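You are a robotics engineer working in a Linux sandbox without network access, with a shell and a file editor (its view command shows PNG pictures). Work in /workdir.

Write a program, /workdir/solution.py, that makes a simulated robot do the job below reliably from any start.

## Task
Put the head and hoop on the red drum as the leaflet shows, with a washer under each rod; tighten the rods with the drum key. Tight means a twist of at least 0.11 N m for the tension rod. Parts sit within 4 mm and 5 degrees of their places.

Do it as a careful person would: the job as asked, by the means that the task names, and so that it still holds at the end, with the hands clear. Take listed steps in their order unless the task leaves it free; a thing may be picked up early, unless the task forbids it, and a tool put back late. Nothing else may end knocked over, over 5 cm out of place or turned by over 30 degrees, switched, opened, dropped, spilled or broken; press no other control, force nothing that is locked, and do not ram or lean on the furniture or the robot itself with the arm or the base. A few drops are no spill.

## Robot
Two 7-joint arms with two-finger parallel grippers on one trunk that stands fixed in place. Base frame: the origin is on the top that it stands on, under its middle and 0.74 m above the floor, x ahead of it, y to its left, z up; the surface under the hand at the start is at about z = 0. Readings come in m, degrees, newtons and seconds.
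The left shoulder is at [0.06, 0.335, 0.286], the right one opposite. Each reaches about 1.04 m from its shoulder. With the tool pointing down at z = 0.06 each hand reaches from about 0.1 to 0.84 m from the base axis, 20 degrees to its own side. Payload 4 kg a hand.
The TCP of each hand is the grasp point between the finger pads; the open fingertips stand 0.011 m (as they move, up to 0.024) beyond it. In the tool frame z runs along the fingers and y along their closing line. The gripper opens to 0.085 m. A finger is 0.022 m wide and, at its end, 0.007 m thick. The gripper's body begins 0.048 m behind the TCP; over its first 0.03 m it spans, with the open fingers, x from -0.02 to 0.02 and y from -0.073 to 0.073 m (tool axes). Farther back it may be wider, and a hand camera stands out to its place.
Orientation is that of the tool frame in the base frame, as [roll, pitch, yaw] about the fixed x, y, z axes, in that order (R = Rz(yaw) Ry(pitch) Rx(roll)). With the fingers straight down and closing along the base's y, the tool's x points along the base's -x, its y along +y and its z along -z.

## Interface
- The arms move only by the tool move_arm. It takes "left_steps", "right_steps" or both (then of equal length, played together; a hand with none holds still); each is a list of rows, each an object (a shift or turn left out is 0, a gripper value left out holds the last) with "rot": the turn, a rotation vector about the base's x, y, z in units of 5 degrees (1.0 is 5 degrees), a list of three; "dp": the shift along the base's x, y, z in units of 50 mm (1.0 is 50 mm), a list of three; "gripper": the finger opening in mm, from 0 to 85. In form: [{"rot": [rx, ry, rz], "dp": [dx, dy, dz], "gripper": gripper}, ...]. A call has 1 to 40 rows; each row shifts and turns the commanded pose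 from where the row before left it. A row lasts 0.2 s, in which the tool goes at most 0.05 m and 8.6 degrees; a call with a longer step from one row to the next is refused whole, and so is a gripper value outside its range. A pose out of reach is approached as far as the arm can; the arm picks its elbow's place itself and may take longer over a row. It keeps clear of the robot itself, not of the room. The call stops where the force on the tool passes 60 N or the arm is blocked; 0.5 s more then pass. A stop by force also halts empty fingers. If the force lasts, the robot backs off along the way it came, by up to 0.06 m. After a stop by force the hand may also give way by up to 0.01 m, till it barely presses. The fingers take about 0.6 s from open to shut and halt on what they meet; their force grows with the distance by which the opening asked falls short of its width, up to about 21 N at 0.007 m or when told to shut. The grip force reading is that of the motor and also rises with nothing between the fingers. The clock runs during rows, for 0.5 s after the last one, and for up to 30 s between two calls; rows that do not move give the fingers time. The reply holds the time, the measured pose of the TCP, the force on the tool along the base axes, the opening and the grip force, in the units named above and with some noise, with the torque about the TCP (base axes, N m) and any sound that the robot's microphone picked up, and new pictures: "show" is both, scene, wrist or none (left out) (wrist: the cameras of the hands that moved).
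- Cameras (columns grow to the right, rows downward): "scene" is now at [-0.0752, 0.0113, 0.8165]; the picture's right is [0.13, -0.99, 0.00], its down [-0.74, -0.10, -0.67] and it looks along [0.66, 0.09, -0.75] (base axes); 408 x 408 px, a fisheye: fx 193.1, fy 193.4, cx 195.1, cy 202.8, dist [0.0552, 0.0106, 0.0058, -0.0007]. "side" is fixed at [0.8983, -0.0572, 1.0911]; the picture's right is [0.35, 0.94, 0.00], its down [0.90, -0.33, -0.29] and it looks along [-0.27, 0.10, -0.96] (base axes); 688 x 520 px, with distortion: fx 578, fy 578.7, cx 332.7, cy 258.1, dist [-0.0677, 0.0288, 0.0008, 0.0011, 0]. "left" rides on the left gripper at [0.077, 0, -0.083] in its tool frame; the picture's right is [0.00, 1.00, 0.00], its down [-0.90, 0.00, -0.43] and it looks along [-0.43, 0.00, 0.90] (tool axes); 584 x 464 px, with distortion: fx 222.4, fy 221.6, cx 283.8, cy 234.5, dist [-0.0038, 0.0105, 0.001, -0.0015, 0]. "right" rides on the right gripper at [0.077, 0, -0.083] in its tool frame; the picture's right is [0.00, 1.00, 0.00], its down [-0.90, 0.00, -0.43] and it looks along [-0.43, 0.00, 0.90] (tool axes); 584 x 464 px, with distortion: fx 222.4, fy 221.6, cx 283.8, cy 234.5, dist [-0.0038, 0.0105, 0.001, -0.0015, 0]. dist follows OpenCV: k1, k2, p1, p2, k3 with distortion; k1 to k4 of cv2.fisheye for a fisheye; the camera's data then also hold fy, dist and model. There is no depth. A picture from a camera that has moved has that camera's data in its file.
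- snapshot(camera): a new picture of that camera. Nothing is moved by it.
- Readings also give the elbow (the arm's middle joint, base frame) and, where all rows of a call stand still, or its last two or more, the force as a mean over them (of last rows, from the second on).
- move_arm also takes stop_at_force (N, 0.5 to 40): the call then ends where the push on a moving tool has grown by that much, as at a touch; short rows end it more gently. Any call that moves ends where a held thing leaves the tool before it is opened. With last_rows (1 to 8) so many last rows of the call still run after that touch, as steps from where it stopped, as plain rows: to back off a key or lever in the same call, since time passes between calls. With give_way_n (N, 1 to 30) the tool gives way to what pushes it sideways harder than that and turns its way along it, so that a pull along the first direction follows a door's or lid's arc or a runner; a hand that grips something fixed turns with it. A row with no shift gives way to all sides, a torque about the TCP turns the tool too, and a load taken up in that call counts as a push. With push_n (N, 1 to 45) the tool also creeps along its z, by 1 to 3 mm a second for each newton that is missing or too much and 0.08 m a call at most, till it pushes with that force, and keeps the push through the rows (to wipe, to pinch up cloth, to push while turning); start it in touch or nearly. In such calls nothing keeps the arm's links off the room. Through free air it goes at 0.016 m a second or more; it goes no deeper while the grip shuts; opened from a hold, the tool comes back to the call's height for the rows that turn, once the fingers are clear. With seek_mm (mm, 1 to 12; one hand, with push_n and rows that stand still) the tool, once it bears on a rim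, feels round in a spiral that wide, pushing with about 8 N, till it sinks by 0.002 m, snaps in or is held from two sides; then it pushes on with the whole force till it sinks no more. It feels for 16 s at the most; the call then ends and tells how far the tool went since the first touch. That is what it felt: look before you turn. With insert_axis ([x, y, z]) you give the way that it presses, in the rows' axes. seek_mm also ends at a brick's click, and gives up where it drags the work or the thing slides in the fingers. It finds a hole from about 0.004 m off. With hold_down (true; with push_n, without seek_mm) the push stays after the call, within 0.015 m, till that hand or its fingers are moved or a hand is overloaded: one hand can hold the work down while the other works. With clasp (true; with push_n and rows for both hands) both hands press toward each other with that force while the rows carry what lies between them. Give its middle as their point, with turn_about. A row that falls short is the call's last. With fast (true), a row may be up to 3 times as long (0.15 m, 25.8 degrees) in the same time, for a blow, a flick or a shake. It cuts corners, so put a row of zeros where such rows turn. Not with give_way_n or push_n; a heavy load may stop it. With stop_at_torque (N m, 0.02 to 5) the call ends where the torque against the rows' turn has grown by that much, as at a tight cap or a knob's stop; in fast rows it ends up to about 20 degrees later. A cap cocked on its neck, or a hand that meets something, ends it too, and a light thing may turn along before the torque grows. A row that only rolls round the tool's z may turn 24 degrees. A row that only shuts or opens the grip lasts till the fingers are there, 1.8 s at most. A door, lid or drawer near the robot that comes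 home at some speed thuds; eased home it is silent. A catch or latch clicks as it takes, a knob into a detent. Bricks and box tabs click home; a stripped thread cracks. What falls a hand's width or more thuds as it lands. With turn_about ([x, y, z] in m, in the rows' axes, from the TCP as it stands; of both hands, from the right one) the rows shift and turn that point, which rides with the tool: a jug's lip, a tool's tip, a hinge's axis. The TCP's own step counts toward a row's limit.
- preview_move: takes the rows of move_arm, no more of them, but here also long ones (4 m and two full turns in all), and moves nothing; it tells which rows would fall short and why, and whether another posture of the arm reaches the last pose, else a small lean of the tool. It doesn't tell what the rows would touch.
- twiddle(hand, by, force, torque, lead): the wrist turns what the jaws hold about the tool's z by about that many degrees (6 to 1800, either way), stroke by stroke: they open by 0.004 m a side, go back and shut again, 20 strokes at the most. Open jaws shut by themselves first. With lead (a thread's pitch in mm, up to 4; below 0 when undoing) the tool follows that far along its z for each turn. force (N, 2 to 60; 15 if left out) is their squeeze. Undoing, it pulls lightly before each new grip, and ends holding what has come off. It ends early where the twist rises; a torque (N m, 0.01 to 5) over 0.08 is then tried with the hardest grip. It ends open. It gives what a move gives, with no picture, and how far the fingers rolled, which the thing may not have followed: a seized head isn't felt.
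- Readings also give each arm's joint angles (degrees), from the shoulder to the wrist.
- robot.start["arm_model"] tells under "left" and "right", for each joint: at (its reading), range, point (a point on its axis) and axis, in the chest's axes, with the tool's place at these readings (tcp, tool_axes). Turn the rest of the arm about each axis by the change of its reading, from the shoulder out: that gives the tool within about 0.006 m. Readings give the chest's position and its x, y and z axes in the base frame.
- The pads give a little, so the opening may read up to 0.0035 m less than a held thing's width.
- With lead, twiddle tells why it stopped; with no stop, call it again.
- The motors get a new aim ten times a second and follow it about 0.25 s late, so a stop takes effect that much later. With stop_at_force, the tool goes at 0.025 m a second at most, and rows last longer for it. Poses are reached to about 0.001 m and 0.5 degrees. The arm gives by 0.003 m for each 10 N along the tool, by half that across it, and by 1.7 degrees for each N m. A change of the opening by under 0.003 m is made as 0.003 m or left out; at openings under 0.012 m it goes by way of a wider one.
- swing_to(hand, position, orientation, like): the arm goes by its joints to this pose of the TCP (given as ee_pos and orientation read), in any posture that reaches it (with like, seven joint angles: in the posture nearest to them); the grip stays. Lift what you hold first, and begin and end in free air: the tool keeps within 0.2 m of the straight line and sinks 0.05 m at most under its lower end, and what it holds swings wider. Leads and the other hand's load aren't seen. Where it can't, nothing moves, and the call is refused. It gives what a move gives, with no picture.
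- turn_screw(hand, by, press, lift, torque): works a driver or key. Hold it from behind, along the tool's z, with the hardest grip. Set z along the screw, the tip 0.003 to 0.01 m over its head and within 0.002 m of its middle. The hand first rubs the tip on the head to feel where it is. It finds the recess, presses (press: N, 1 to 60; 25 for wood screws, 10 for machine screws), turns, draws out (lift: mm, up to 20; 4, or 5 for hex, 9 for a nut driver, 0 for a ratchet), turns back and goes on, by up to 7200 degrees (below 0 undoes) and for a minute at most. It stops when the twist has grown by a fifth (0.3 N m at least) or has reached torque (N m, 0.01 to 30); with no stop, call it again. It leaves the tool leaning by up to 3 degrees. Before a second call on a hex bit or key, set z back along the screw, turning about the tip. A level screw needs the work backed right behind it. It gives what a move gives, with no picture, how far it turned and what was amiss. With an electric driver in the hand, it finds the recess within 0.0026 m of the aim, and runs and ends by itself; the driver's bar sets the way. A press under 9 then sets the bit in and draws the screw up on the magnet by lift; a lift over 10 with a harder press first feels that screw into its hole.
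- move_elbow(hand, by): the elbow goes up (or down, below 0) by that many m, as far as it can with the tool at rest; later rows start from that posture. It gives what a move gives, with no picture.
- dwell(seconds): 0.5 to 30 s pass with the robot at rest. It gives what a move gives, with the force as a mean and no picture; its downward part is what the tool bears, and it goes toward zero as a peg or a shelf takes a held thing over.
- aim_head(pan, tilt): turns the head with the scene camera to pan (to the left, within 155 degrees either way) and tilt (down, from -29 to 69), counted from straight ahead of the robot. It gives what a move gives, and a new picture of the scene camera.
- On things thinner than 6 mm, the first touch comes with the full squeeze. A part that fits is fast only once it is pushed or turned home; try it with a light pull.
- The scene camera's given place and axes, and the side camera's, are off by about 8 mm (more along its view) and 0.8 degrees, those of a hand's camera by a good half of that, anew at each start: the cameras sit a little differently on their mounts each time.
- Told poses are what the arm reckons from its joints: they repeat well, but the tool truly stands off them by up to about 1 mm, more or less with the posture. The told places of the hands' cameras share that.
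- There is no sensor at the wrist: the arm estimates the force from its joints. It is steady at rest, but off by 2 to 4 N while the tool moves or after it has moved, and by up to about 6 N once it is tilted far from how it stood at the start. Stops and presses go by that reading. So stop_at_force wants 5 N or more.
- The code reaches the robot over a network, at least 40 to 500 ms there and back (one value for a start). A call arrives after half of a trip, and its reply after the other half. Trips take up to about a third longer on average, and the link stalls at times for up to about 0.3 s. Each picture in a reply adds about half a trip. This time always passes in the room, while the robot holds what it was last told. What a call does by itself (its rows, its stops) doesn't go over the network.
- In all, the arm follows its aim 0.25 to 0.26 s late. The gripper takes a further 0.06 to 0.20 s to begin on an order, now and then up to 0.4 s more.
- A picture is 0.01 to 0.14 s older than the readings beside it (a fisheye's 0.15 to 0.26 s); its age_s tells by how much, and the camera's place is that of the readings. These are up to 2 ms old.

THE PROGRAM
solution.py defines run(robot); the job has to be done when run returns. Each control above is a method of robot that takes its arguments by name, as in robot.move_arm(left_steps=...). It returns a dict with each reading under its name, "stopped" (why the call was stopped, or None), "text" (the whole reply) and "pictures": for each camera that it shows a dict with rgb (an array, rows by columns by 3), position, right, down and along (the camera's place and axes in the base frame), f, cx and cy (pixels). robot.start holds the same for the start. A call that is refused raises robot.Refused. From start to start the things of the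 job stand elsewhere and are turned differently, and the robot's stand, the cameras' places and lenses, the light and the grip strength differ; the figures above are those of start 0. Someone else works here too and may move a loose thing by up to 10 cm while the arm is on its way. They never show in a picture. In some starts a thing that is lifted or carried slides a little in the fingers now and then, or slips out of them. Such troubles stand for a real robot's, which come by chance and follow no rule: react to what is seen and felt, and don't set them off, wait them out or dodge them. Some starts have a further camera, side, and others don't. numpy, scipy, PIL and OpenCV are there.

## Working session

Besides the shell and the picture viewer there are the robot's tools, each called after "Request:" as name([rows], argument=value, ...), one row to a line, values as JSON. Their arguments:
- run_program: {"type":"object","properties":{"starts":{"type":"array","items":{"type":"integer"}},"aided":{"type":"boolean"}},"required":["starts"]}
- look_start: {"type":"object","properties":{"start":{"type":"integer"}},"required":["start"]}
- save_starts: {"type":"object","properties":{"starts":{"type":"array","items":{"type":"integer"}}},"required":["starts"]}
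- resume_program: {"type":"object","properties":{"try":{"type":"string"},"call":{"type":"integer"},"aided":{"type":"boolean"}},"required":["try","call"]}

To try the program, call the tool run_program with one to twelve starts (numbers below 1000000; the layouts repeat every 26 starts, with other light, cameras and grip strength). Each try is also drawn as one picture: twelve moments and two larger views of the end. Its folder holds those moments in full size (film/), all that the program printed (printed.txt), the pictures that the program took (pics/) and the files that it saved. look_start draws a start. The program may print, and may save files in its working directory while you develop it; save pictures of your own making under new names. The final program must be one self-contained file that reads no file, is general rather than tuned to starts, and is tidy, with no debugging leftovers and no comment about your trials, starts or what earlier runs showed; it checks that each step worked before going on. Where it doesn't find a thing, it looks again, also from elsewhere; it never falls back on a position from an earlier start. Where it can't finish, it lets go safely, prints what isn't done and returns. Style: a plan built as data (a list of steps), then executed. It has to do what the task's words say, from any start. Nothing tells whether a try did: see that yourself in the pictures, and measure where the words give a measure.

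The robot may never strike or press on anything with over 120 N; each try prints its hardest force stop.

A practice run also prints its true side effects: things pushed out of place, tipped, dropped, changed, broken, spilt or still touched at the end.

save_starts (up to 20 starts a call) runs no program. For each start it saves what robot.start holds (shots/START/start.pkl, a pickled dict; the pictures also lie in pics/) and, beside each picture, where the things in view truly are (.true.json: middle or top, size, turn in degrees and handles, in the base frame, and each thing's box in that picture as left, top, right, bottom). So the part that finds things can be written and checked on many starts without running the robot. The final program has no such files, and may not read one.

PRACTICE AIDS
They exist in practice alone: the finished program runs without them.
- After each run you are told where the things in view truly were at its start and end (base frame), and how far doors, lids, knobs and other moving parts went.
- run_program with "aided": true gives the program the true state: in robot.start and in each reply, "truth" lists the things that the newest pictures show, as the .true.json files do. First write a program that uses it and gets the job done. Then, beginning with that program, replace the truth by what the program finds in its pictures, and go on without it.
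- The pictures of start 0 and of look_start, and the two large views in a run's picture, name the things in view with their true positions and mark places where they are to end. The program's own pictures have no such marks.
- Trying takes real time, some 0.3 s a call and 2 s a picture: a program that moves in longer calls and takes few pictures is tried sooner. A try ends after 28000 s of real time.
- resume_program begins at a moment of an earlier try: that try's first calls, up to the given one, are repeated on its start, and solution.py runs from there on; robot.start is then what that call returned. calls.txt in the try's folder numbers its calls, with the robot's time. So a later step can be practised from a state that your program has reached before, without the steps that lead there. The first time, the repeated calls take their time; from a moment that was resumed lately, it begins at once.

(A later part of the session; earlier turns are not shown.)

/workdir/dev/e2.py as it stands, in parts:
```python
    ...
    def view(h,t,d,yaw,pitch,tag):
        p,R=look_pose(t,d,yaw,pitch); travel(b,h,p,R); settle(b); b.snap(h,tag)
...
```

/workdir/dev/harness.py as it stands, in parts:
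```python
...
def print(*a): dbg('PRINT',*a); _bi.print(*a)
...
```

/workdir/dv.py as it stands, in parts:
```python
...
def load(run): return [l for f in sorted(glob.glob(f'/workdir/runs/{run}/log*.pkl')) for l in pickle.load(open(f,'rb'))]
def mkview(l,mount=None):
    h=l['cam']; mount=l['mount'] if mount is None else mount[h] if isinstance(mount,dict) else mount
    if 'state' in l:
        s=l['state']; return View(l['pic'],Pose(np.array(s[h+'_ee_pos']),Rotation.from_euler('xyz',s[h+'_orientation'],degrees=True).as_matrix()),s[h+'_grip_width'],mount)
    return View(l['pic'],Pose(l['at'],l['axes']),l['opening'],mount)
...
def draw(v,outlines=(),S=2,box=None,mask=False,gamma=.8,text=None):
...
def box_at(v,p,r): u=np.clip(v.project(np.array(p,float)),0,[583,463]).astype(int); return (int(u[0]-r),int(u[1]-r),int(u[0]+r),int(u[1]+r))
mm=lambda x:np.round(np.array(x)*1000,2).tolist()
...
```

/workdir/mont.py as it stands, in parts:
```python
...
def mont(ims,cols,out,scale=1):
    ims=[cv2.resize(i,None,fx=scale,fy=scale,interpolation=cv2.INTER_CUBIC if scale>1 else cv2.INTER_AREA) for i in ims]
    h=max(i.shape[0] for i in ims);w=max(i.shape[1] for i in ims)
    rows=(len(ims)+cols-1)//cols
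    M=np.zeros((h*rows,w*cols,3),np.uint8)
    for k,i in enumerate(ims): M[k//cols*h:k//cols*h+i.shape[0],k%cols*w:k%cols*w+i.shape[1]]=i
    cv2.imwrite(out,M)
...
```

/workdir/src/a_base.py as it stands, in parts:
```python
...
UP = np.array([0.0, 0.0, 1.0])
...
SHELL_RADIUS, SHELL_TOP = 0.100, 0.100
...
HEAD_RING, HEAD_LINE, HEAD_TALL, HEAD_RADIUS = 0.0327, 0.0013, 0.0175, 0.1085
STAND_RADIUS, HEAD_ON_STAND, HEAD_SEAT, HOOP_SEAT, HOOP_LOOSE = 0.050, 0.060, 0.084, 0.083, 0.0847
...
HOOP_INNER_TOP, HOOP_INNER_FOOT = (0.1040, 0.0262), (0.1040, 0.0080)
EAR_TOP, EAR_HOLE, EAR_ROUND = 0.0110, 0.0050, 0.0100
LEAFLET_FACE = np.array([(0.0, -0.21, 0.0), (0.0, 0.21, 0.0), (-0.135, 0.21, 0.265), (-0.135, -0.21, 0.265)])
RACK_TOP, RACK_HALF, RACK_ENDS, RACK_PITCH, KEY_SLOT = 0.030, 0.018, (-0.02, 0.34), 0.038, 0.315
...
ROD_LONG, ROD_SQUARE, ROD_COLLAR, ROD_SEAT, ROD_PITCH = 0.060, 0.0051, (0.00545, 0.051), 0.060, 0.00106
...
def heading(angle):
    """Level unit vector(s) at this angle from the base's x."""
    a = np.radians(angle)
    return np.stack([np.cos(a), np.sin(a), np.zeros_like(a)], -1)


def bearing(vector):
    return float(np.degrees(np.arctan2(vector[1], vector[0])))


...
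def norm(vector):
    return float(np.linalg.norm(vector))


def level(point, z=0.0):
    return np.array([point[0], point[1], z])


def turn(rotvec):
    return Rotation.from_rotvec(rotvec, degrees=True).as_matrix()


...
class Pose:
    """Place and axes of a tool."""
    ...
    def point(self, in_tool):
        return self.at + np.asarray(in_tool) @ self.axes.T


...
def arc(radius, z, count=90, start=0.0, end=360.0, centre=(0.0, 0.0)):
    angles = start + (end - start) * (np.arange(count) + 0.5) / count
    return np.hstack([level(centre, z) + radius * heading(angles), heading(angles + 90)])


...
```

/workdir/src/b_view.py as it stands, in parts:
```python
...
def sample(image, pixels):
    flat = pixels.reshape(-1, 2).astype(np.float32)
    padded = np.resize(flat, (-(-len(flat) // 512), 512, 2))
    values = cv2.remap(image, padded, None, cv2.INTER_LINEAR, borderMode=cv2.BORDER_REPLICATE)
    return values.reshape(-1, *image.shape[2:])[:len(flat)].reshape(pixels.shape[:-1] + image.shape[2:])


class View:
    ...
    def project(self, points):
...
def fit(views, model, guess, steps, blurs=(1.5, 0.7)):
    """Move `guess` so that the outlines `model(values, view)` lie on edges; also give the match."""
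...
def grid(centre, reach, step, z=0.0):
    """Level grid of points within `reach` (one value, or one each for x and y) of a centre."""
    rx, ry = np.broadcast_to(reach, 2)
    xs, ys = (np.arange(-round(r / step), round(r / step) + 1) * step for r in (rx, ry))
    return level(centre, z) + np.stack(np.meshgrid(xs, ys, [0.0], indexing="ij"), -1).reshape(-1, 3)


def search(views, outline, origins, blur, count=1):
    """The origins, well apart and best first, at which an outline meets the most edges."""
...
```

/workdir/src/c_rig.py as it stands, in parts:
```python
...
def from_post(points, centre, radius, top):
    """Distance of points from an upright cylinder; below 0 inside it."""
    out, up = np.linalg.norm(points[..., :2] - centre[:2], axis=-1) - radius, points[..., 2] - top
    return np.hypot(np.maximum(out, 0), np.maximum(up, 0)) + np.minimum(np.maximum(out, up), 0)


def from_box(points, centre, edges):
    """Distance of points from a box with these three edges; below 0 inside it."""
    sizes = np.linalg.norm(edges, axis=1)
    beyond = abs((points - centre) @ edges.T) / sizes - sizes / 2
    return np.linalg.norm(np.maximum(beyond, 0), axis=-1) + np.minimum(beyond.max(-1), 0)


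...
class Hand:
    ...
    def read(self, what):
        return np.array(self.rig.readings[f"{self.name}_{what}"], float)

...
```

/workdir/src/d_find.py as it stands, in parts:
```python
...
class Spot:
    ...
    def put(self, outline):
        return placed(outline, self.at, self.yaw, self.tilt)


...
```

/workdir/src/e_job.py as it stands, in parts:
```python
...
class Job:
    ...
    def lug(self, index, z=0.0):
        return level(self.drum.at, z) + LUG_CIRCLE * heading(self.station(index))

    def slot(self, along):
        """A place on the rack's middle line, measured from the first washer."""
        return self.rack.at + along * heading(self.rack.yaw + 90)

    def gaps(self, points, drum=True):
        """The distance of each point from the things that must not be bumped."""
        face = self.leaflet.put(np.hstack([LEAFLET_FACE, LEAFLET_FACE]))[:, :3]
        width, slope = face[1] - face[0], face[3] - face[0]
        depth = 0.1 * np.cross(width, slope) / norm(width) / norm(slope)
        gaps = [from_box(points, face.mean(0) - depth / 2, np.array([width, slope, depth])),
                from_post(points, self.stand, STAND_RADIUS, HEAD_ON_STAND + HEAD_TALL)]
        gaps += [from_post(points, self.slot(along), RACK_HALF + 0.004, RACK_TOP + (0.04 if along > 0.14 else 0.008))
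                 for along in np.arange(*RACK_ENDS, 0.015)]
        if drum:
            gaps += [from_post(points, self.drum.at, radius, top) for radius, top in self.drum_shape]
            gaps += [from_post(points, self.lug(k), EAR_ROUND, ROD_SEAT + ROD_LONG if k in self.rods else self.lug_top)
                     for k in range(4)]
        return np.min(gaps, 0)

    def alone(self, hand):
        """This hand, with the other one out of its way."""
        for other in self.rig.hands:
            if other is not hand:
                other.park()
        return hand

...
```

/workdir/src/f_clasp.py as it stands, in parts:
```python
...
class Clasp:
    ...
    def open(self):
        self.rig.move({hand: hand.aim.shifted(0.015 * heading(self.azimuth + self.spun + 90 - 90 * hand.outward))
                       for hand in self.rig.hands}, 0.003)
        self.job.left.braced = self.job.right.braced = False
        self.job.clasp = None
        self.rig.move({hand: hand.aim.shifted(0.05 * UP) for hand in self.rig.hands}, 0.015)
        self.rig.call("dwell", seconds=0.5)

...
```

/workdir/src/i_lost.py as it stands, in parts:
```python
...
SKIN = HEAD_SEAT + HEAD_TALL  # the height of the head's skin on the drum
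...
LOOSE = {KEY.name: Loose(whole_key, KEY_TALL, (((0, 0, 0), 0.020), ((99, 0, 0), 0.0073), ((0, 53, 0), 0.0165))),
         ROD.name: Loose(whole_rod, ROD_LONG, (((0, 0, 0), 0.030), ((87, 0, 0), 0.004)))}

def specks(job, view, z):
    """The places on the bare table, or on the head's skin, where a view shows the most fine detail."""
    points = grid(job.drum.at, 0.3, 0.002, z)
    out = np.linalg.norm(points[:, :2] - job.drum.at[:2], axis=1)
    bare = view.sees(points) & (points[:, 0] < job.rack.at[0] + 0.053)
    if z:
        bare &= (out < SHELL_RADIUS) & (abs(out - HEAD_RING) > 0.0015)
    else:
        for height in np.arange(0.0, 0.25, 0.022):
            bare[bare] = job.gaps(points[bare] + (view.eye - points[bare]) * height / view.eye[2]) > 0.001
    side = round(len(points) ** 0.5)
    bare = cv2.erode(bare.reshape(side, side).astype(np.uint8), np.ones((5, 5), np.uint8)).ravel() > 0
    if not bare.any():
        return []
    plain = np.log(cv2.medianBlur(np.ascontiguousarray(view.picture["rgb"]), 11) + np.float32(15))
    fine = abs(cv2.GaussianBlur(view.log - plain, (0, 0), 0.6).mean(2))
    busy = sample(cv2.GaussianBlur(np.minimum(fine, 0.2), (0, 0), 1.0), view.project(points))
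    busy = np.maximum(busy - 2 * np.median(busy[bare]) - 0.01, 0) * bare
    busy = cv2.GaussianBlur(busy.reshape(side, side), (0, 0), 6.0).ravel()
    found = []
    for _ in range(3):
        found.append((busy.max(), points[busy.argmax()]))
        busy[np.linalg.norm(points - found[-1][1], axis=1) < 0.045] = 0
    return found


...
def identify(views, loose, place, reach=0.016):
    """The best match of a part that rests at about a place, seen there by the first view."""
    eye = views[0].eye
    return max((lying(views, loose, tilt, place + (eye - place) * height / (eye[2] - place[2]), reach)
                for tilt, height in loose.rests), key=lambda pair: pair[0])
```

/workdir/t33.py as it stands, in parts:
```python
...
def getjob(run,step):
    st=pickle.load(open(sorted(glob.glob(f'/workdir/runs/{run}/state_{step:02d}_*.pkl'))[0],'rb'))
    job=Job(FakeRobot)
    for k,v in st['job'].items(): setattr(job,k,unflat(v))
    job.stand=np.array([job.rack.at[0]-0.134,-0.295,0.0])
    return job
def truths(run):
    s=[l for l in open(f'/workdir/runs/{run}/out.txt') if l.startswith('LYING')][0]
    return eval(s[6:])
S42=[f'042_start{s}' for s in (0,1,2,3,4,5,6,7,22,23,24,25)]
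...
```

```bash
cd /workdir && cat > t35.py <<'EOF'
from t33 import *
from multiprocessing import Pool
def one(r):
    L=[l for l in load(r) if l['tag']=='close']; job=getjob(r,7); out=[]; ims=[]; res=[]
    rng=np.random.default_rng(1)
    for a,b in zip(L[::2],L[1::2]):
        t=a['target']; c=np.array(t['centre']); vs=[mkview(a),mkview(b)]
        name='key' if 'key' in t['name'] else 'rod'
        z=SKIN if c[2]>.09 else RACK_TOP if c[2]>.03 else 0.0
        t0=time.time(); place=level(c,z)+0.01*heading(rng.uniform(0,360))
        row_=[]
        for nm in (name,'rod' if name=='key' else 'key'):
            m,p=identify(vs,LOOSE[nm],place,0.02); mid=p.point(LOOSE[nm].tall/2*UP)
            row_.append(f"{nm} {m:.2f} d{mm(mid-c)} tilt{np.degrees(np.arccos(p.axes[2,2])):.0f} h{bearing(p.axes[:,2]):.0f}")
            if nm==name:
                res.append((name,c,t['tilt'],m,p.at,p.axes))
                for v in vs:
                    o=LOOSE[nm].shape((v.eye-p.at)@p.axes); o=np.hstack([p.point(o[:,:3]),o[:,3:]@p.axes.T])
                    ims.append(draw(v,[o[::2]],1.6,box_at(v,c,50),text=f'{r[9:]} {m:.2f}'))
        out.append(f"{r[9:]} {name} {t['centre']} y{t['yaw']} t{t['tilt']} | "+' | '.join(row_)+f' {time.time()-t0:.1f}s')
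    return out,ims,res
if __name__=='__main__':
    R=Pool(2).map(one,S42); ims=[]
    for o,i,_ in R: print('\n'.join(o)); ims+=i
    pickle.dump({r:x[2] for r,x in zip(S42,R)},open('id42.pkl','wb'))
    mont(ims[:48],8,'v/a.png'); mont(ims[48:],8,'v/b.png')
EOF
time python3 t35.py
```

```text
0 rod [0.531, -0.084, 0.106] y44.0 t87 | rod 0.24 d[-0.17, 0.46, -0.5] tilt87 h-58 | key 0.20 d[12.02, -11.93, 12.0] tilt53 h117 4.5s
0 rod [0.644, -0.019, 0.004] y178.0 t87 | rod 0.24 d[29.58, 21.64, 0.0] tilt87 h-92 | key 0.34 d[27.13, 47.48, 12.5] tilt53 h86 4.7s
0 rod [0.629, 0.07, 0.004] y24.0 t87 | rod 0.21 d[22.47, 25.66, 0.0] tilt87 h3 | key 0.21 d[-3.95, -4.57, 12.5] tilt53 h-39 4.2s
0 rod [0.594, 0.129, 0.004] y112.0 t87 | rod 0.18 d[-10.17, -2.27, 0.0] tilt87 h-160 | key 0.20 d[-2.68, 2.13, 12.5] tilt53 h-157 4.5s
1 key [0.32, -0.132, 0.007] y-91.0 t99 | key 0.35 d[-0.19, 0.78, 0.3] tilt99 h177 | rod 0.28 d[0.34, -1.73, -3.0] tilt87 h179 4.3s
1 rod [0.607, -0.012, 0.004] y-14.0 t87 | rod 0.21 d[-14.44, -24.93, 0.0] tilt87 h-1 | key 0.36 d[8.53, 27.0, 12.5] tilt53 h-80 4.7s
1 rod [0.644, -0.009, 0.004] y4.0 t87 | rod 0.20 d[26.26, 29.4, 0.0] tilt87 h-91 | key 0.29 d[27.69, 39.91, 12.5] tilt53 h85 4.7s
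1 rod [0.631, 0.009, 0.007] y48.0 t95 | rod 0.16 d[-6.87, -17.35, -3.0] tilt87 h178 | key 0.14 d[17.92, -16.11, 13.0] tilt0 h0 4.5s
1 rod [0.561, 0.222, 0.004] y75.0 t87 | rod 0.15 d[11.24, 1.3, 0.0] tilt87 h-13 | key 0.18 d[-7.85, 16.25, 12.5] tilt53 h-20 4.3s
2 rod [0.732, 0.064, 0.018] y148.0 t122 | rod 0.22 d[-16.97, -20.18, -14.0] tilt87 h90 | key 0.18 d[-13.22, -28.42, -1.5] tilt53 h81 4.8s
3 rod [0.651, 0.008, 0.004] y-5.0 t87 | rod 0.16 d[5.14, 18.84, 0.0] tilt87 h-12 | key 0.16 d[15.67, 9.76, 12.5] tilt53 h-75 4.5s
3 rod [0.626, 0.061, 0.004] y147.0 t87 | rod 0.24 d[15.5, 21.8, 26.0] tilt0 h0 | key 0.20 d[11.53, 10.93, 16.0] tilt0 h0 4.6s
3 rod [0.617, 0.076, 0.004] y-25.0 t87 | rod 0.15 d[-0.09, -0.65, 26.0] tilt0 h0 | key 0.22 d[10.07, 0.14, 16.0] tilt0 h0 4.7s
4 rod [0.572, 0.018, 0.004] y-104.0 t87 | rod 0.22 d[-17.98, -14.44, 0.0] tilt87 h-71 | key 0.26 d[-22.6, -17.73, 12.5] tilt53 h104 4.4s
4 rod [0.597, 0.068, 0.004] y46.0 t87 | rod 0.21 d[26.72, -22.92, 0.0] tilt87 h92 | key 0.33 d[24.4, -36.76, 12.5] tilt53 h85 4.5s
5 rod [0.5, -0.11, 0.106] y-92.0 t87 | rod 0.29 d[-0.29, 0.07, -0.5] tilt87 h177 | key 0.21 d[-9.76, -5.83, 12.0] tilt53 h170 4.6s
5 key [0.476, -0.045, 0.109] y-102.0 t99 | key 0.31 d[-0.51, -0.71, -0.2] tilt99 h-11 | rod 0.22 d[-8.09, 1.82, -3.5] tilt87 h-10 4.4s
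5 rod [0.648, 0.015, 0.004] y-42.0 t87 | rod 0.22 d[-9.18, 6.55, 0.0] tilt87 h-142 | key 0.24 d[23.13, -20.2, 12.5] tilt53 h-85 4.5s
5 rod [0.631, 0.017, 0.004] y156.0 t87 | rod 0.22 d[18.15, 3.03, 26.0] tilt0 h0 | key 0.25 d[-10.82, -13.31, 12.5] tilt53 h124 4.6s
6 rod [0.607, -0.006, 0.004] y159.0 t87 | rod 0.18 d[-19.49, 9.26, 26.0] tilt0 h0 | key 0.30 d[-22.24, 35.1, 12.5] tilt53 h-98 4.5s
6 rod [0.608, 0.04, 0.004] y39.0 t87 | rod 0.25 d[23.56, 12.59, 26.0] tilt0 h0 | key 0.20 d[24.81, 10.89, 16.0] tilt0 h0 4.6s
6 rod [0.632, 0.065, 0.004] y177.0 t87 | rod 0.15 d[-18.7, -15.76, 0.0] tilt87 h-47 | key 0.19 d[-2.42, 3.04, 16.0] tilt0 h0 4.2s
6 rod [0.701, 0.069, 0.034] y111.0 t85 | rod 0.21 d[13.48, -19.49, 0.0] tilt87 h89 | key 0.29 d[16.36, 20.92, 12.5] tilt53 h93 4.5s
7 key [0.454, -0.087, 0.109] y140.0 t99 | key 0.31 d[10.55, 7.44, 9.0] tilt53 h140 | rod 0.23 d[0.26, -7.96, -3.5] tilt87 h-127 4.7s
7 rod [0.626, -0.063, 0.004] y-154.0 t87 | rod 0.21 d[25.81, 6.04, 0.0] tilt87 h4 | key 0.32 d[-14.06, 34.65, 12.5] tilt53 h-89 4.4s
7 rod [0.511, 0.008, 0.106] y89.0 t86 | rod 0.25 d[-0.87, -0.97, -0.5] tilt87 h-1 | key 0.22 d[-3.69, -12.69, 12.0] tilt53 h18 4.3s
7 rod [0.683, 0.01, 0.034] y11.0 t87 | rod 0.30 d[-4.46, 13.1, 0.0] tilt87 h89 | key 0.21 d[10.34, 10.31, 16.0] tiltnan h0 4.2s
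22 rod [0.521, 0.026, 0.106] y126.0 t87 | rod 0.25 d[-7.16, -8.49, -0.5] tilt87 h-131 | key 0.19 d[3.61, 13.93, 15.5] tiltnan h0 4.9s
22 rod [0.629, 0.054, 0.004] y1.0 t87 | rod 0.19 d[-7.2, -26.12, 0.0] tilt87 h90 | key 0.26 d[-7.21, 1.87, 12.5] tilt53 h-90 4.6s
22 rod [0.605, 0.093, 0.004] y10.0 t87 | rod 0.18 d[8.76, 5.29, 0.0] tilt87 h-62 | key 0.29 d[-12.32, 13.16, 12.5] tilt53 h123 4.4s
23 rod [0.606, 0.066, 0.004] y-2.0 t87 | rod 0.22 d[-27.82, -0.01, 0.0] tilt87 h109 | key 0.28 d[-6.41, 4.33, 12.5] tilt53 h-79 4.3s
24 rod [0.597, 0.065, 0.008] y51.0 t80 | rod 0.15 d[-20.82, 16.69, -4.0] tilt87 h-159 | key 0.17 d[-30.55, -1.03, 8.5] tilt53 h-68 4.4s
24 rod [0.593, 0.074, 0.004] y150.0 t87 | rod 0.16 d[30.63, 1.56, 0.0] tilt87 h-102 | key 0.23 d[29.06, -7.39, 12.5] tilt53 h84 4.4s
24 rod [0.543, 0.129, 0.004] y-149.0 t87 | rod 0.22 d[-17.35, -14.04, 0.0] tilt87 h-40 | key 0.24 d[-15.47, -0.31, 12.5] tilt53 h141 4.6s
24 rod [0.581, 0.142, 0.004] y72.0 t87 | rod 0.18 d[20.8, -3.39, 0.0] tilt87 h-9 | key 0.14 d[-11.14, 16.44, 12.5] tilt53 h-30 4.3s
25 rod [0.665, 0.055, 0.004] y167.0 t87 | rod 0.23 d[-0.4, 0.58, 0.0] tilt87 h-91 | key 0.36 d[4.45, 1.64, 12.5] tilt53 h83 4.4s/workdir/t35.py:14: RuntimeWarning: invalid value encountered in arccos
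  row_.append(f"{nm} {m:.2f} d{mm(mid-c)} tilt{np.degrees(np.arccos(p.axes[2,2])):.0f} h{bearing(p.axes[:,2]):.0f}")
/workdir/t35.py:14: RuntimeWarning: invalid value encountered in arccos
  row_.append(f"{nm} {m:.2f} d{mm(mid-c)} tilt{np.degrees(np.arccos(p.axes[2,2])):.0f} h{bearing(p.axes[:,2]):.0f}")

real	1m27.463s
user	2m40.994s
sys	0m0.857s
```

View /workdir/v/a.png

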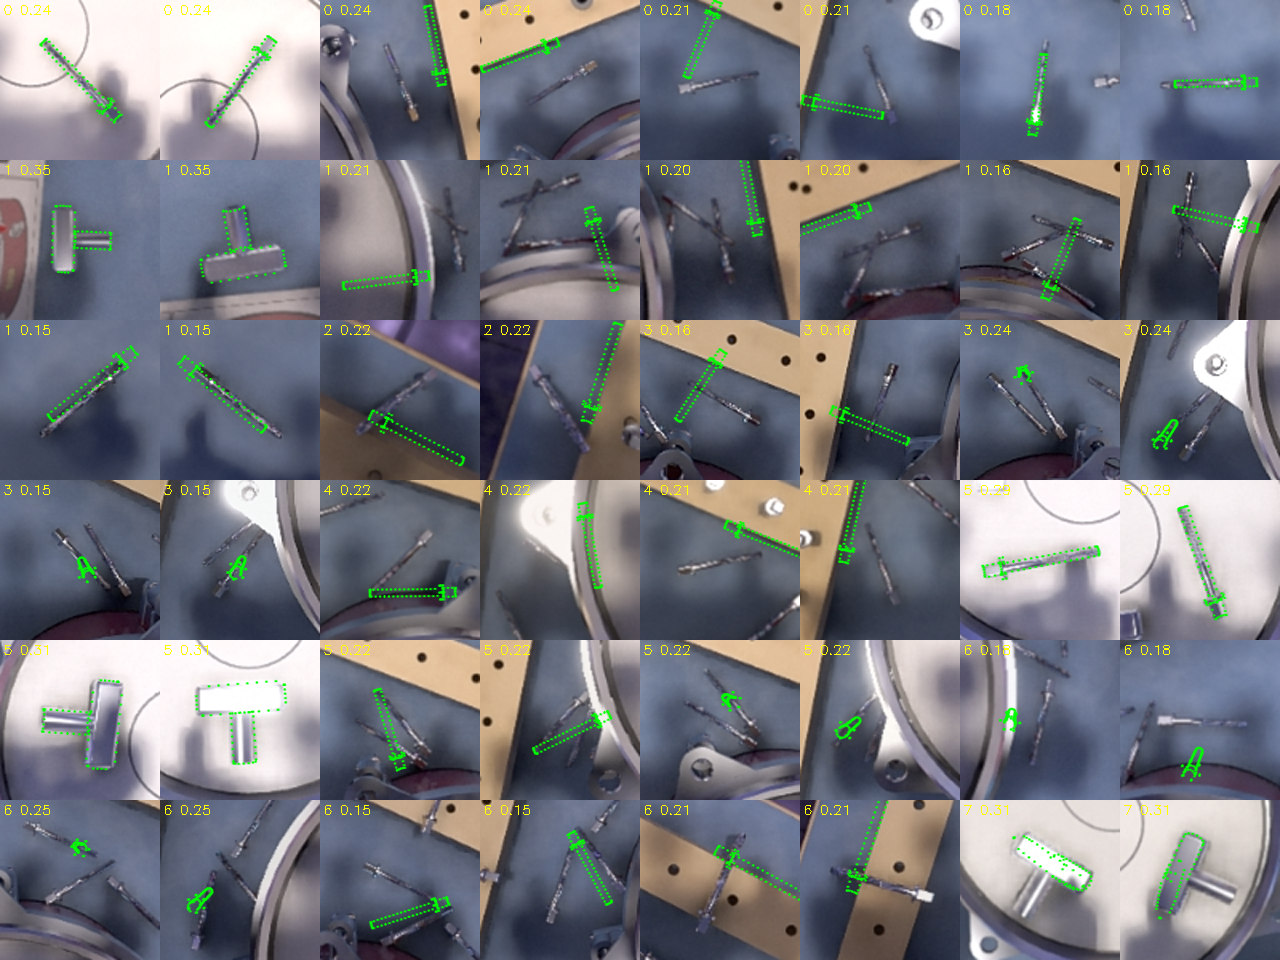

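```bash
cd /workdir && cat src/f_clasp.py | sed -n 1,250p | grep -n "drum_shape\|lug_top\|gaps" ; python3 - <<'EOF'
import re
p='/workdir/src/e_job.py'; s=open(p).read()
a=s.index('    def gaps(self'); b=s.index('    def alone(')
s=s[:a]+'''    def posts(self, drum=True):
        """Upright cylinders (foot, radius, top) that enclose the stand, the rack and the drum."""
        posts = [(self.stand, STAND_RADIUS, HEAD_ON_STAND + HEAD_TALL)]
        posts += [(self.slot(along), RACK_HALF + 0.004, RACK_TOP + (0.04 if along > 0.14 else 0.008))
                  for along in np.arange(*RACK_ENDS, 0.015)]
        if drum:
            posts += [(self.drum.at, radius, top) for radius, top in self.drum_shape]
            posts += [(self.lug(k), EAR_ROUND, ROD_SEAT + ROD_LONG if k in self.rods else self.lug_top) for k in range(4)]
        return posts

    @property
    def leaflet_face(self):
        return self.leaflet.put(np.hstack([LEAFLET_FACE, LEAFLET_FACE]))[:, :3]

    def gaps(self, points, drum=True):
        """The distance of each point from the things that must not be bumped."""
        face = self.leaflet_face
        width, slope = face[1] - face[0], face[3] - face[0]
        depth = 0.1 * np.cross(width, slope) / norm(width) / norm(slope)
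        return np.min([from_box(points, face.mean(0) - depth / 2, np.array([width, slope, depth])),
                       *(from_post(points, *post) for post in self.posts(drum))], 0)

'''+s[b:]
open(p,'w').write(s)
p='/workdir/src/i_lost.py'; s=open(p).read()
a=s.index('def specks(')
s=s[:a]+'''class Backdrop(View):
    """What a view shows of the bare table, or of the head's skin; bright metal shows on it as fine detail."""

    def __init__(self, job, view, floor):
        vars(self).update(vars(view), tensors={})
        if floor:
            bare = np.minimum(self.covered(arc(SHELL_RADIUS, SKIN, centre=job.drum.at)), self.covered(arc(*HOOP_INNER_TOP) + job.drum.at))
        else:
            bare = 1 - np.max([self.covered(job.leaflet_face), *(self.covered(np.vstack([arc(radius, z, 48, centre=foot) for z in (0.0, top)]))
                                                                 for foot, radius, top in job.posts())], 0)
        self.open_sight = cv2.erode(self.open_sight * bare, np.ones((5, 5), np.uint8))
        plain = np.log(cv2.medianBlur(np.ascontiguousarray(view.picture["rgb"]), 11) + np.float32(15))
        fine = np.minimum(abs(cv2.GaussianBlur(view.log - plain, (0, 0), 0.6).mean(2)), 0.15)
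        self.fine = np.maximum(fine - 2 * np.median(fine[self.open_sight > 0]) - 0.01, 0) * self.open_sight

    def covered(self, points):
        hull = cv2.convexHull(self.project(points[:, :3]).astype(np.int32))
        return cv2.fillConvexPoly(np.zeros_like(self.open_sight), hull, 1.0)

    def edges(self, outline, blur=0.7):
        if ("fine", blur) not in self.tensors:
            self.tensors["fine", blur] = cv2.GaussianBlur(self.fine, (0, 0), blur + 0.5) * GAIN
        return super().edges(outline, blur) + sample(self.tensors["fine", blur], self.project(outline[..., :3]))

GAIN = 10


def specks(job, view, z):
    """The places on a backdrop where it shows the most fine detail."""
    points = grid(job.drum.at, 0.3, 0.002, z)
    side = round(len(points) ** 0.5)
    busy = sample(cv2.GaussianBlur(view.fine, (0, 0), 1.0), view.project(points)) * (points[:, 0] < job.rack.at[0] + 0.053)
    busy = cv2.GaussianBlur(busy.reshape(side, side).astype(np.float32), (0, 0), 6.0).ravel()
    found = []
    for _ in range(3):
        found.append((busy.max(), points[busy.argmax()]))
        busy[np.linalg.norm(points - found[-1][1], axis=1) < 0.045] = 0
    return found


def lying(views, loose, tilt, middle, reach):
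    """A part in one way of resting, with its middle near a place: the match and its pose."""
    def pose(values):
        axes = turn(values[2] * UP) @ turn(tilt)
        return Pose(middle + level(values) - axes[:, 2] * loose.tall / 2, axes)

    def model(values, view):
        part = pose(values)
        outline = loose.shape((view.eye - part.at) @ part.axes)
        return np.hstack([part.point(outline[:, :3]), outline[:, 3:] @ part.axes.T])

    def score(values, blur):
        return np.mean([view.edges(outline := model(values, view), blur).sum() / len(outline) for view in views])
    guesses = [np.r_[search(views, model((0, 0, yaw), views[0])[::2], grid((0, 0), reach, 0.002), 1.5)[0][:2], yaw]
               for yaw in range(0, 360 if any(tilt) else 180, 10)]
    guesses.sort(key=lambda values: -score(values, 1.5))
    values = max((fit(views, model, guess, (0.001, 0.001, 2.0))[0] for guess in guesses[:4]), key=lambda values: score(values, 0.7))
    return score(values, 0.7), pose(values)


def identify(views, loose, place, reach=0.016):
    """The best match of a part that rests at about a place, seen there by the first view."""
    eye = views[0].eye
    return max((lying(views, loose, tilt, place + (eye - place) * height / (eye[2] - place[2]), reach)
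                for tilt, height in loose.rests), key=lambda pair: pair[0])
'''
s=s.replace('self.covered(arc(*HOOP_INNER_TOP) + job.drum.at)','self.covered(arc(*HOOP_INNER_TOP)[:, :3] + level(job.drum.at, HOOP_SEAT))')
open(p,'w').write(s)
p='/workdir/t35.py'; s=open(p).read()
s=s.replace("        t0=time.time(); place","        if z==RACK_TOP or t['tilt']>110: continue\n        vs=[Backdrop(job,v,z) for v in vs]\n        t0=time.time(); place")
s=s.replace("mid=p.point(LOOSE[nm].tall/2*UP)","mid=p.point(LOOSE[nm].tall/2*UP); c=min([np.array(u[1]) for u in truths(r) if u[0]==name],key=lambda u:norm(u-mid))")
s=s.replace("text=f'{r[9:]} {m:.2f}')","mask=True,text=f'{r[9:]} {m:.2f}')").replace("np.arccos(p.axes[2,2])","np.arccos(min(1,p.axes[2,2]))")
s=s.replace("print('\\n'.join(o))","print('\\n'.join(x[:135] for x in o))")
open(p,'w').write(s)
EOF
time python3 t35.py
```

```text
34:        gaps = [job.gaps(pose.point(hull), drum=not on_drum(job, spot)).min() for pose in poses.values()]
36:        return min(*gaps, *reach, 0.03)
178:    job.drum_shape.append((HEAD_RADIUS, HEAD_SEAT + 0.008))
244:            job.drum_shape += [(0.112, EAR_SEAT), (HOOP_LIP[0], HOOP_SEAT + HOOP_RIM.tall)]
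245:            job.lug_top = EAR_SEAT
0 rod [0.531, -0.084, 0.106] y44.0 t87 | rod 0.92 d[0.04, 0.57, -0.5] tilt87 h-58 | key 0.79 d[3.93, 2.15, 12.0] tilt53 h-64 6.2s
0 rod [0.644, -0.019, 0.004] y178.0 t87 | rod 0.78 d[1.42, -13.66, 26.0] tilt0 h0 | key 0.59 d[3.83, -0.33, 12.5] tilt53 h-91 6.0s
0 rod [0.629, 0.07, 0.004] y24.0 t87 | rod 0.76 d[-0.18, 1.19, 0.0] tilt87 h127 | key 0.53 d[-2.69, 0.32, 12.5] tilt53 h122 5.9s
0 rod [0.594, 0.129, 0.004] y112.0 t87 | rod 0.75 d[-0.3, 1.6, 0.0] tilt87 h-160 | key 0.51 d[-9.11, 1.94, 12.5] tilt53 h22 5.7s
1 key [0.32, -0.132, 0.007] y-91.0 t99 | key 0.96 d[-0.25, 0.7, 0.3] tilt99 h177 | rod 0.63 d[-1.71, 6.34, 23.0] tilt0 h0 5.8s
1 rod [0.607, -0.012, 0.004] y-14.0 t87 | rod 0.73 d[0.98, -0.25, 0.0] tilt87 h92 | key 0.56 d[-0.36, -1.5, 12.5] tilt53 h-82 6.1s
1 rod [0.644, -0.009, 0.004] y4.0 t87 | rod 0.69 d[0.51, -0.93, 0.0] tilt87 h-89 | key 0.56 d[8.53, -3.91, 13.0] tilt0 h0 6.0s
1 rod [0.631, 0.009, 0.007] y48.0 t95 | rod 0.79 d[0.61, 1.58, 0.0] tilt87 h-89 | key 0.65 d[2.0, 1.02, 16.0] tilt0 h0 6.0s
1 rod [0.561, 0.222, 0.004] y75.0 t87 | rod 0.88 d[1.03, 1.66, 0.0] tilt87 h-12 | key 0.55 d[-6.17, 4.33, 12.5] tilt53 h-22 5.8s

3 rod [0.651, 0.008, 0.004] y-5.0 t87 | rod 0.80 d[-0.57, -18.12, 26.0] tilt0 h0 | key 0.46 d[1.5, -12.79, 16.0] tilt0 h0 6.0s
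3 rod [0.626, 0.061, 0.004] y147.0 t87 | rod 0.73 d[0.78, 1.03, 0.0] tilt87 h68 | key 0.69 d[6.55, -5.32, 16.0] tilt0 h0 6.2s
3 rod [0.617, 0.076, 0.004] y-25.0 t87 | rod 0.75 d[1.65, 1.53, 0.0] tilt87 h68 | key 0.74 d[-3.72, 2.93, 12.5] tilt53 h48 6.1s
4 rod [0.572, 0.018, 0.004] y-104.0 t87 | rod 0.36 d[-1.1, 0.45, 0.0] tilt87 h-25 | key 0.36 d[9.59, 2.71, 12.5] tilt53 h-31 5.8s
4 rod [0.597, 0.068, 0.004] y46.0 t87 | rod 0.69 d[-0.58, 0.62, 0.0] tilt87 h126 | key 0.48 d[3.25, 2.11, 12.5] tilt53 h-62 5.9s
5 rod [0.5, -0.11, 0.106] y-92.0 t87 | rod 0.99 d[-0.3, -0.04, -0.5] tilt87 h177 | key 0.57 d[-0.49, -2.95, 12.0] tilt53 h170 5.7s
5 key [0.476, -0.045, 0.109] y-102.0 t99 | key 0.92 d[-0.51, -0.82, -0.2] tilt99 h-11 | rod 0.82 d[-2.61, -3.25, 22.5] tilt0 h0 6.2s
5 rod [0.648, 0.015, 0.004] y-42.0 t87 | rod 0.64 d[2.19, 3.29, 26.0] tilt0 h0 | key 0.55 d[-4.58, 2.11, 12.5] tilt53 h51 5.8s
5 rod [0.631, 0.017, 0.004] y156.0 t87 | rod 0.57 d[0.9, 4.52, 26.0] tilt0 h0 | key 0.48 d[-4.64, 2.17, 12.5] tilt53 h50 5.5s
6 rod [0.607, -0.006, 0.004] y159.0 t87 | rod 0.66 d[3.17, 8.49, 0.0] tilt87 h68 | key 0.52 d[8.3, 13.13, 12.5] tilt53 h-118 5.8s
6 rod [0.608, 0.04, 0.004] y39.0 t87 | rod 0.71 d[-1.02, -9.17, 0.0] tilt87 h-94 | key 0.54 d[11.63, -22.66, 12.5] tilt53 h-121 6.0s
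6 rod [0.632, 0.065, 0.004] y177.0 t87 | rod 0.72 d[-0.07, 18.72, 26.0] tilt0 h0 | key 0.62 d[-3.47, 2.27, 12.5] tilt53 h82 5.8s
7 key [0.454, -0.087, 0.109] y140.0 t99 | key 0.85 d[0.14, -0.14, -0.2] tilt99 h51 | rod 0.75 d[7.34, 7.34, -3.5] tilt87 h-136 6.1s
7 rod [0.626, -0.063, 0.004] y-154.0 t87 | rod 0.75 d[7.0, -16.71, 26.0] tilt0 h0 | key 0.58 d[10.52, -20.03, 16.0] tilt0 h0 5.9s
7 rod [0.511, 0.008, 0.106] y89.0 t86 | rod 0.86 d[-1.13, -0.68, -0.5] tilt87 h-1 | key 0.67 d[-0.75, -5.88, 12.0] tilt53 h177 6.0s
22 rod [0.521, 0.026, 0.106] y126.0 t87 | rod 0.89 d[0.95, 0.65, -0.5] tilt87 h49 | key 0.81 d[4.91, -2.31, 12.0] tilt53 h-134 6.3s
22 rod [0.629, 0.054, 0.004] y1.0 t87 | rod 0.72 d[4.49, 18.84, 26.0] tilt0 h0 | key 0.53 d[7.25, 11.82, 12.5] tilt53 h-98 5.9s
22 rod [0.605, 0.093, 0.004] y10.0 t87 | rod 0.51 d[0.03, 19.2, 26.0] tilt0 h0 | key 0.37 d[-5.58, 25.36, 16.0] tilt0 h0 5.9s
23 rod [0.606, 0.066, 0.004] y-2.0 t87 | rod 0.14 d[15.75, 25.12, 26.0] tilt0 h0 | key 0.11 d[13.79, 25.73, 12.5] tilt53 h102 5.3s
24 rod [0.597, 0.065, 0.008] y51.0 t80 | rod 0.71 d[-7.93, 2.63, 22.0] tilt0 h0 | key 0.56 d[-5.24, -2.42, 12.5] tilt53 h53 6.0s
24 rod [0.593, 0.074, 0.004] y150.0 t87 | rod 0.76 d[0.64, 0.61, 0.0] tilt87 h56 | key 0.63 d[-2.93, 3.92, 12.5] tilt53 h43 6.0s
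24 rod [0.543, 0.129, 0.004] y-149.0 t87 | rod 0.79 d[-0.01, 0.58, 0.0] tilt87 h121 | key 0.65 d[2.71, 6.04, 12.5] tilt53 h-59 6.3s
24 rod [0.581, 0.142, 0.004] y72.0 t87 | rod 0.70 d[0.07, 0.66, 0.0] tilt87 h-21 | key 0.51 d[0.01, -5.21, 12.5] tilt53 h152 5.7s
25 rod [0.665, 0.055, 0.004] y167.0 t87 | rod 0.39 d[-0.86, 6.8, 26.0] tilt0 h0 | key 0.25 d[2.97, -1.03, 12.5] tilt53 h-96 5.6s
real	1m50.078s
user	3m16.932s
sys	0m1.406s
```

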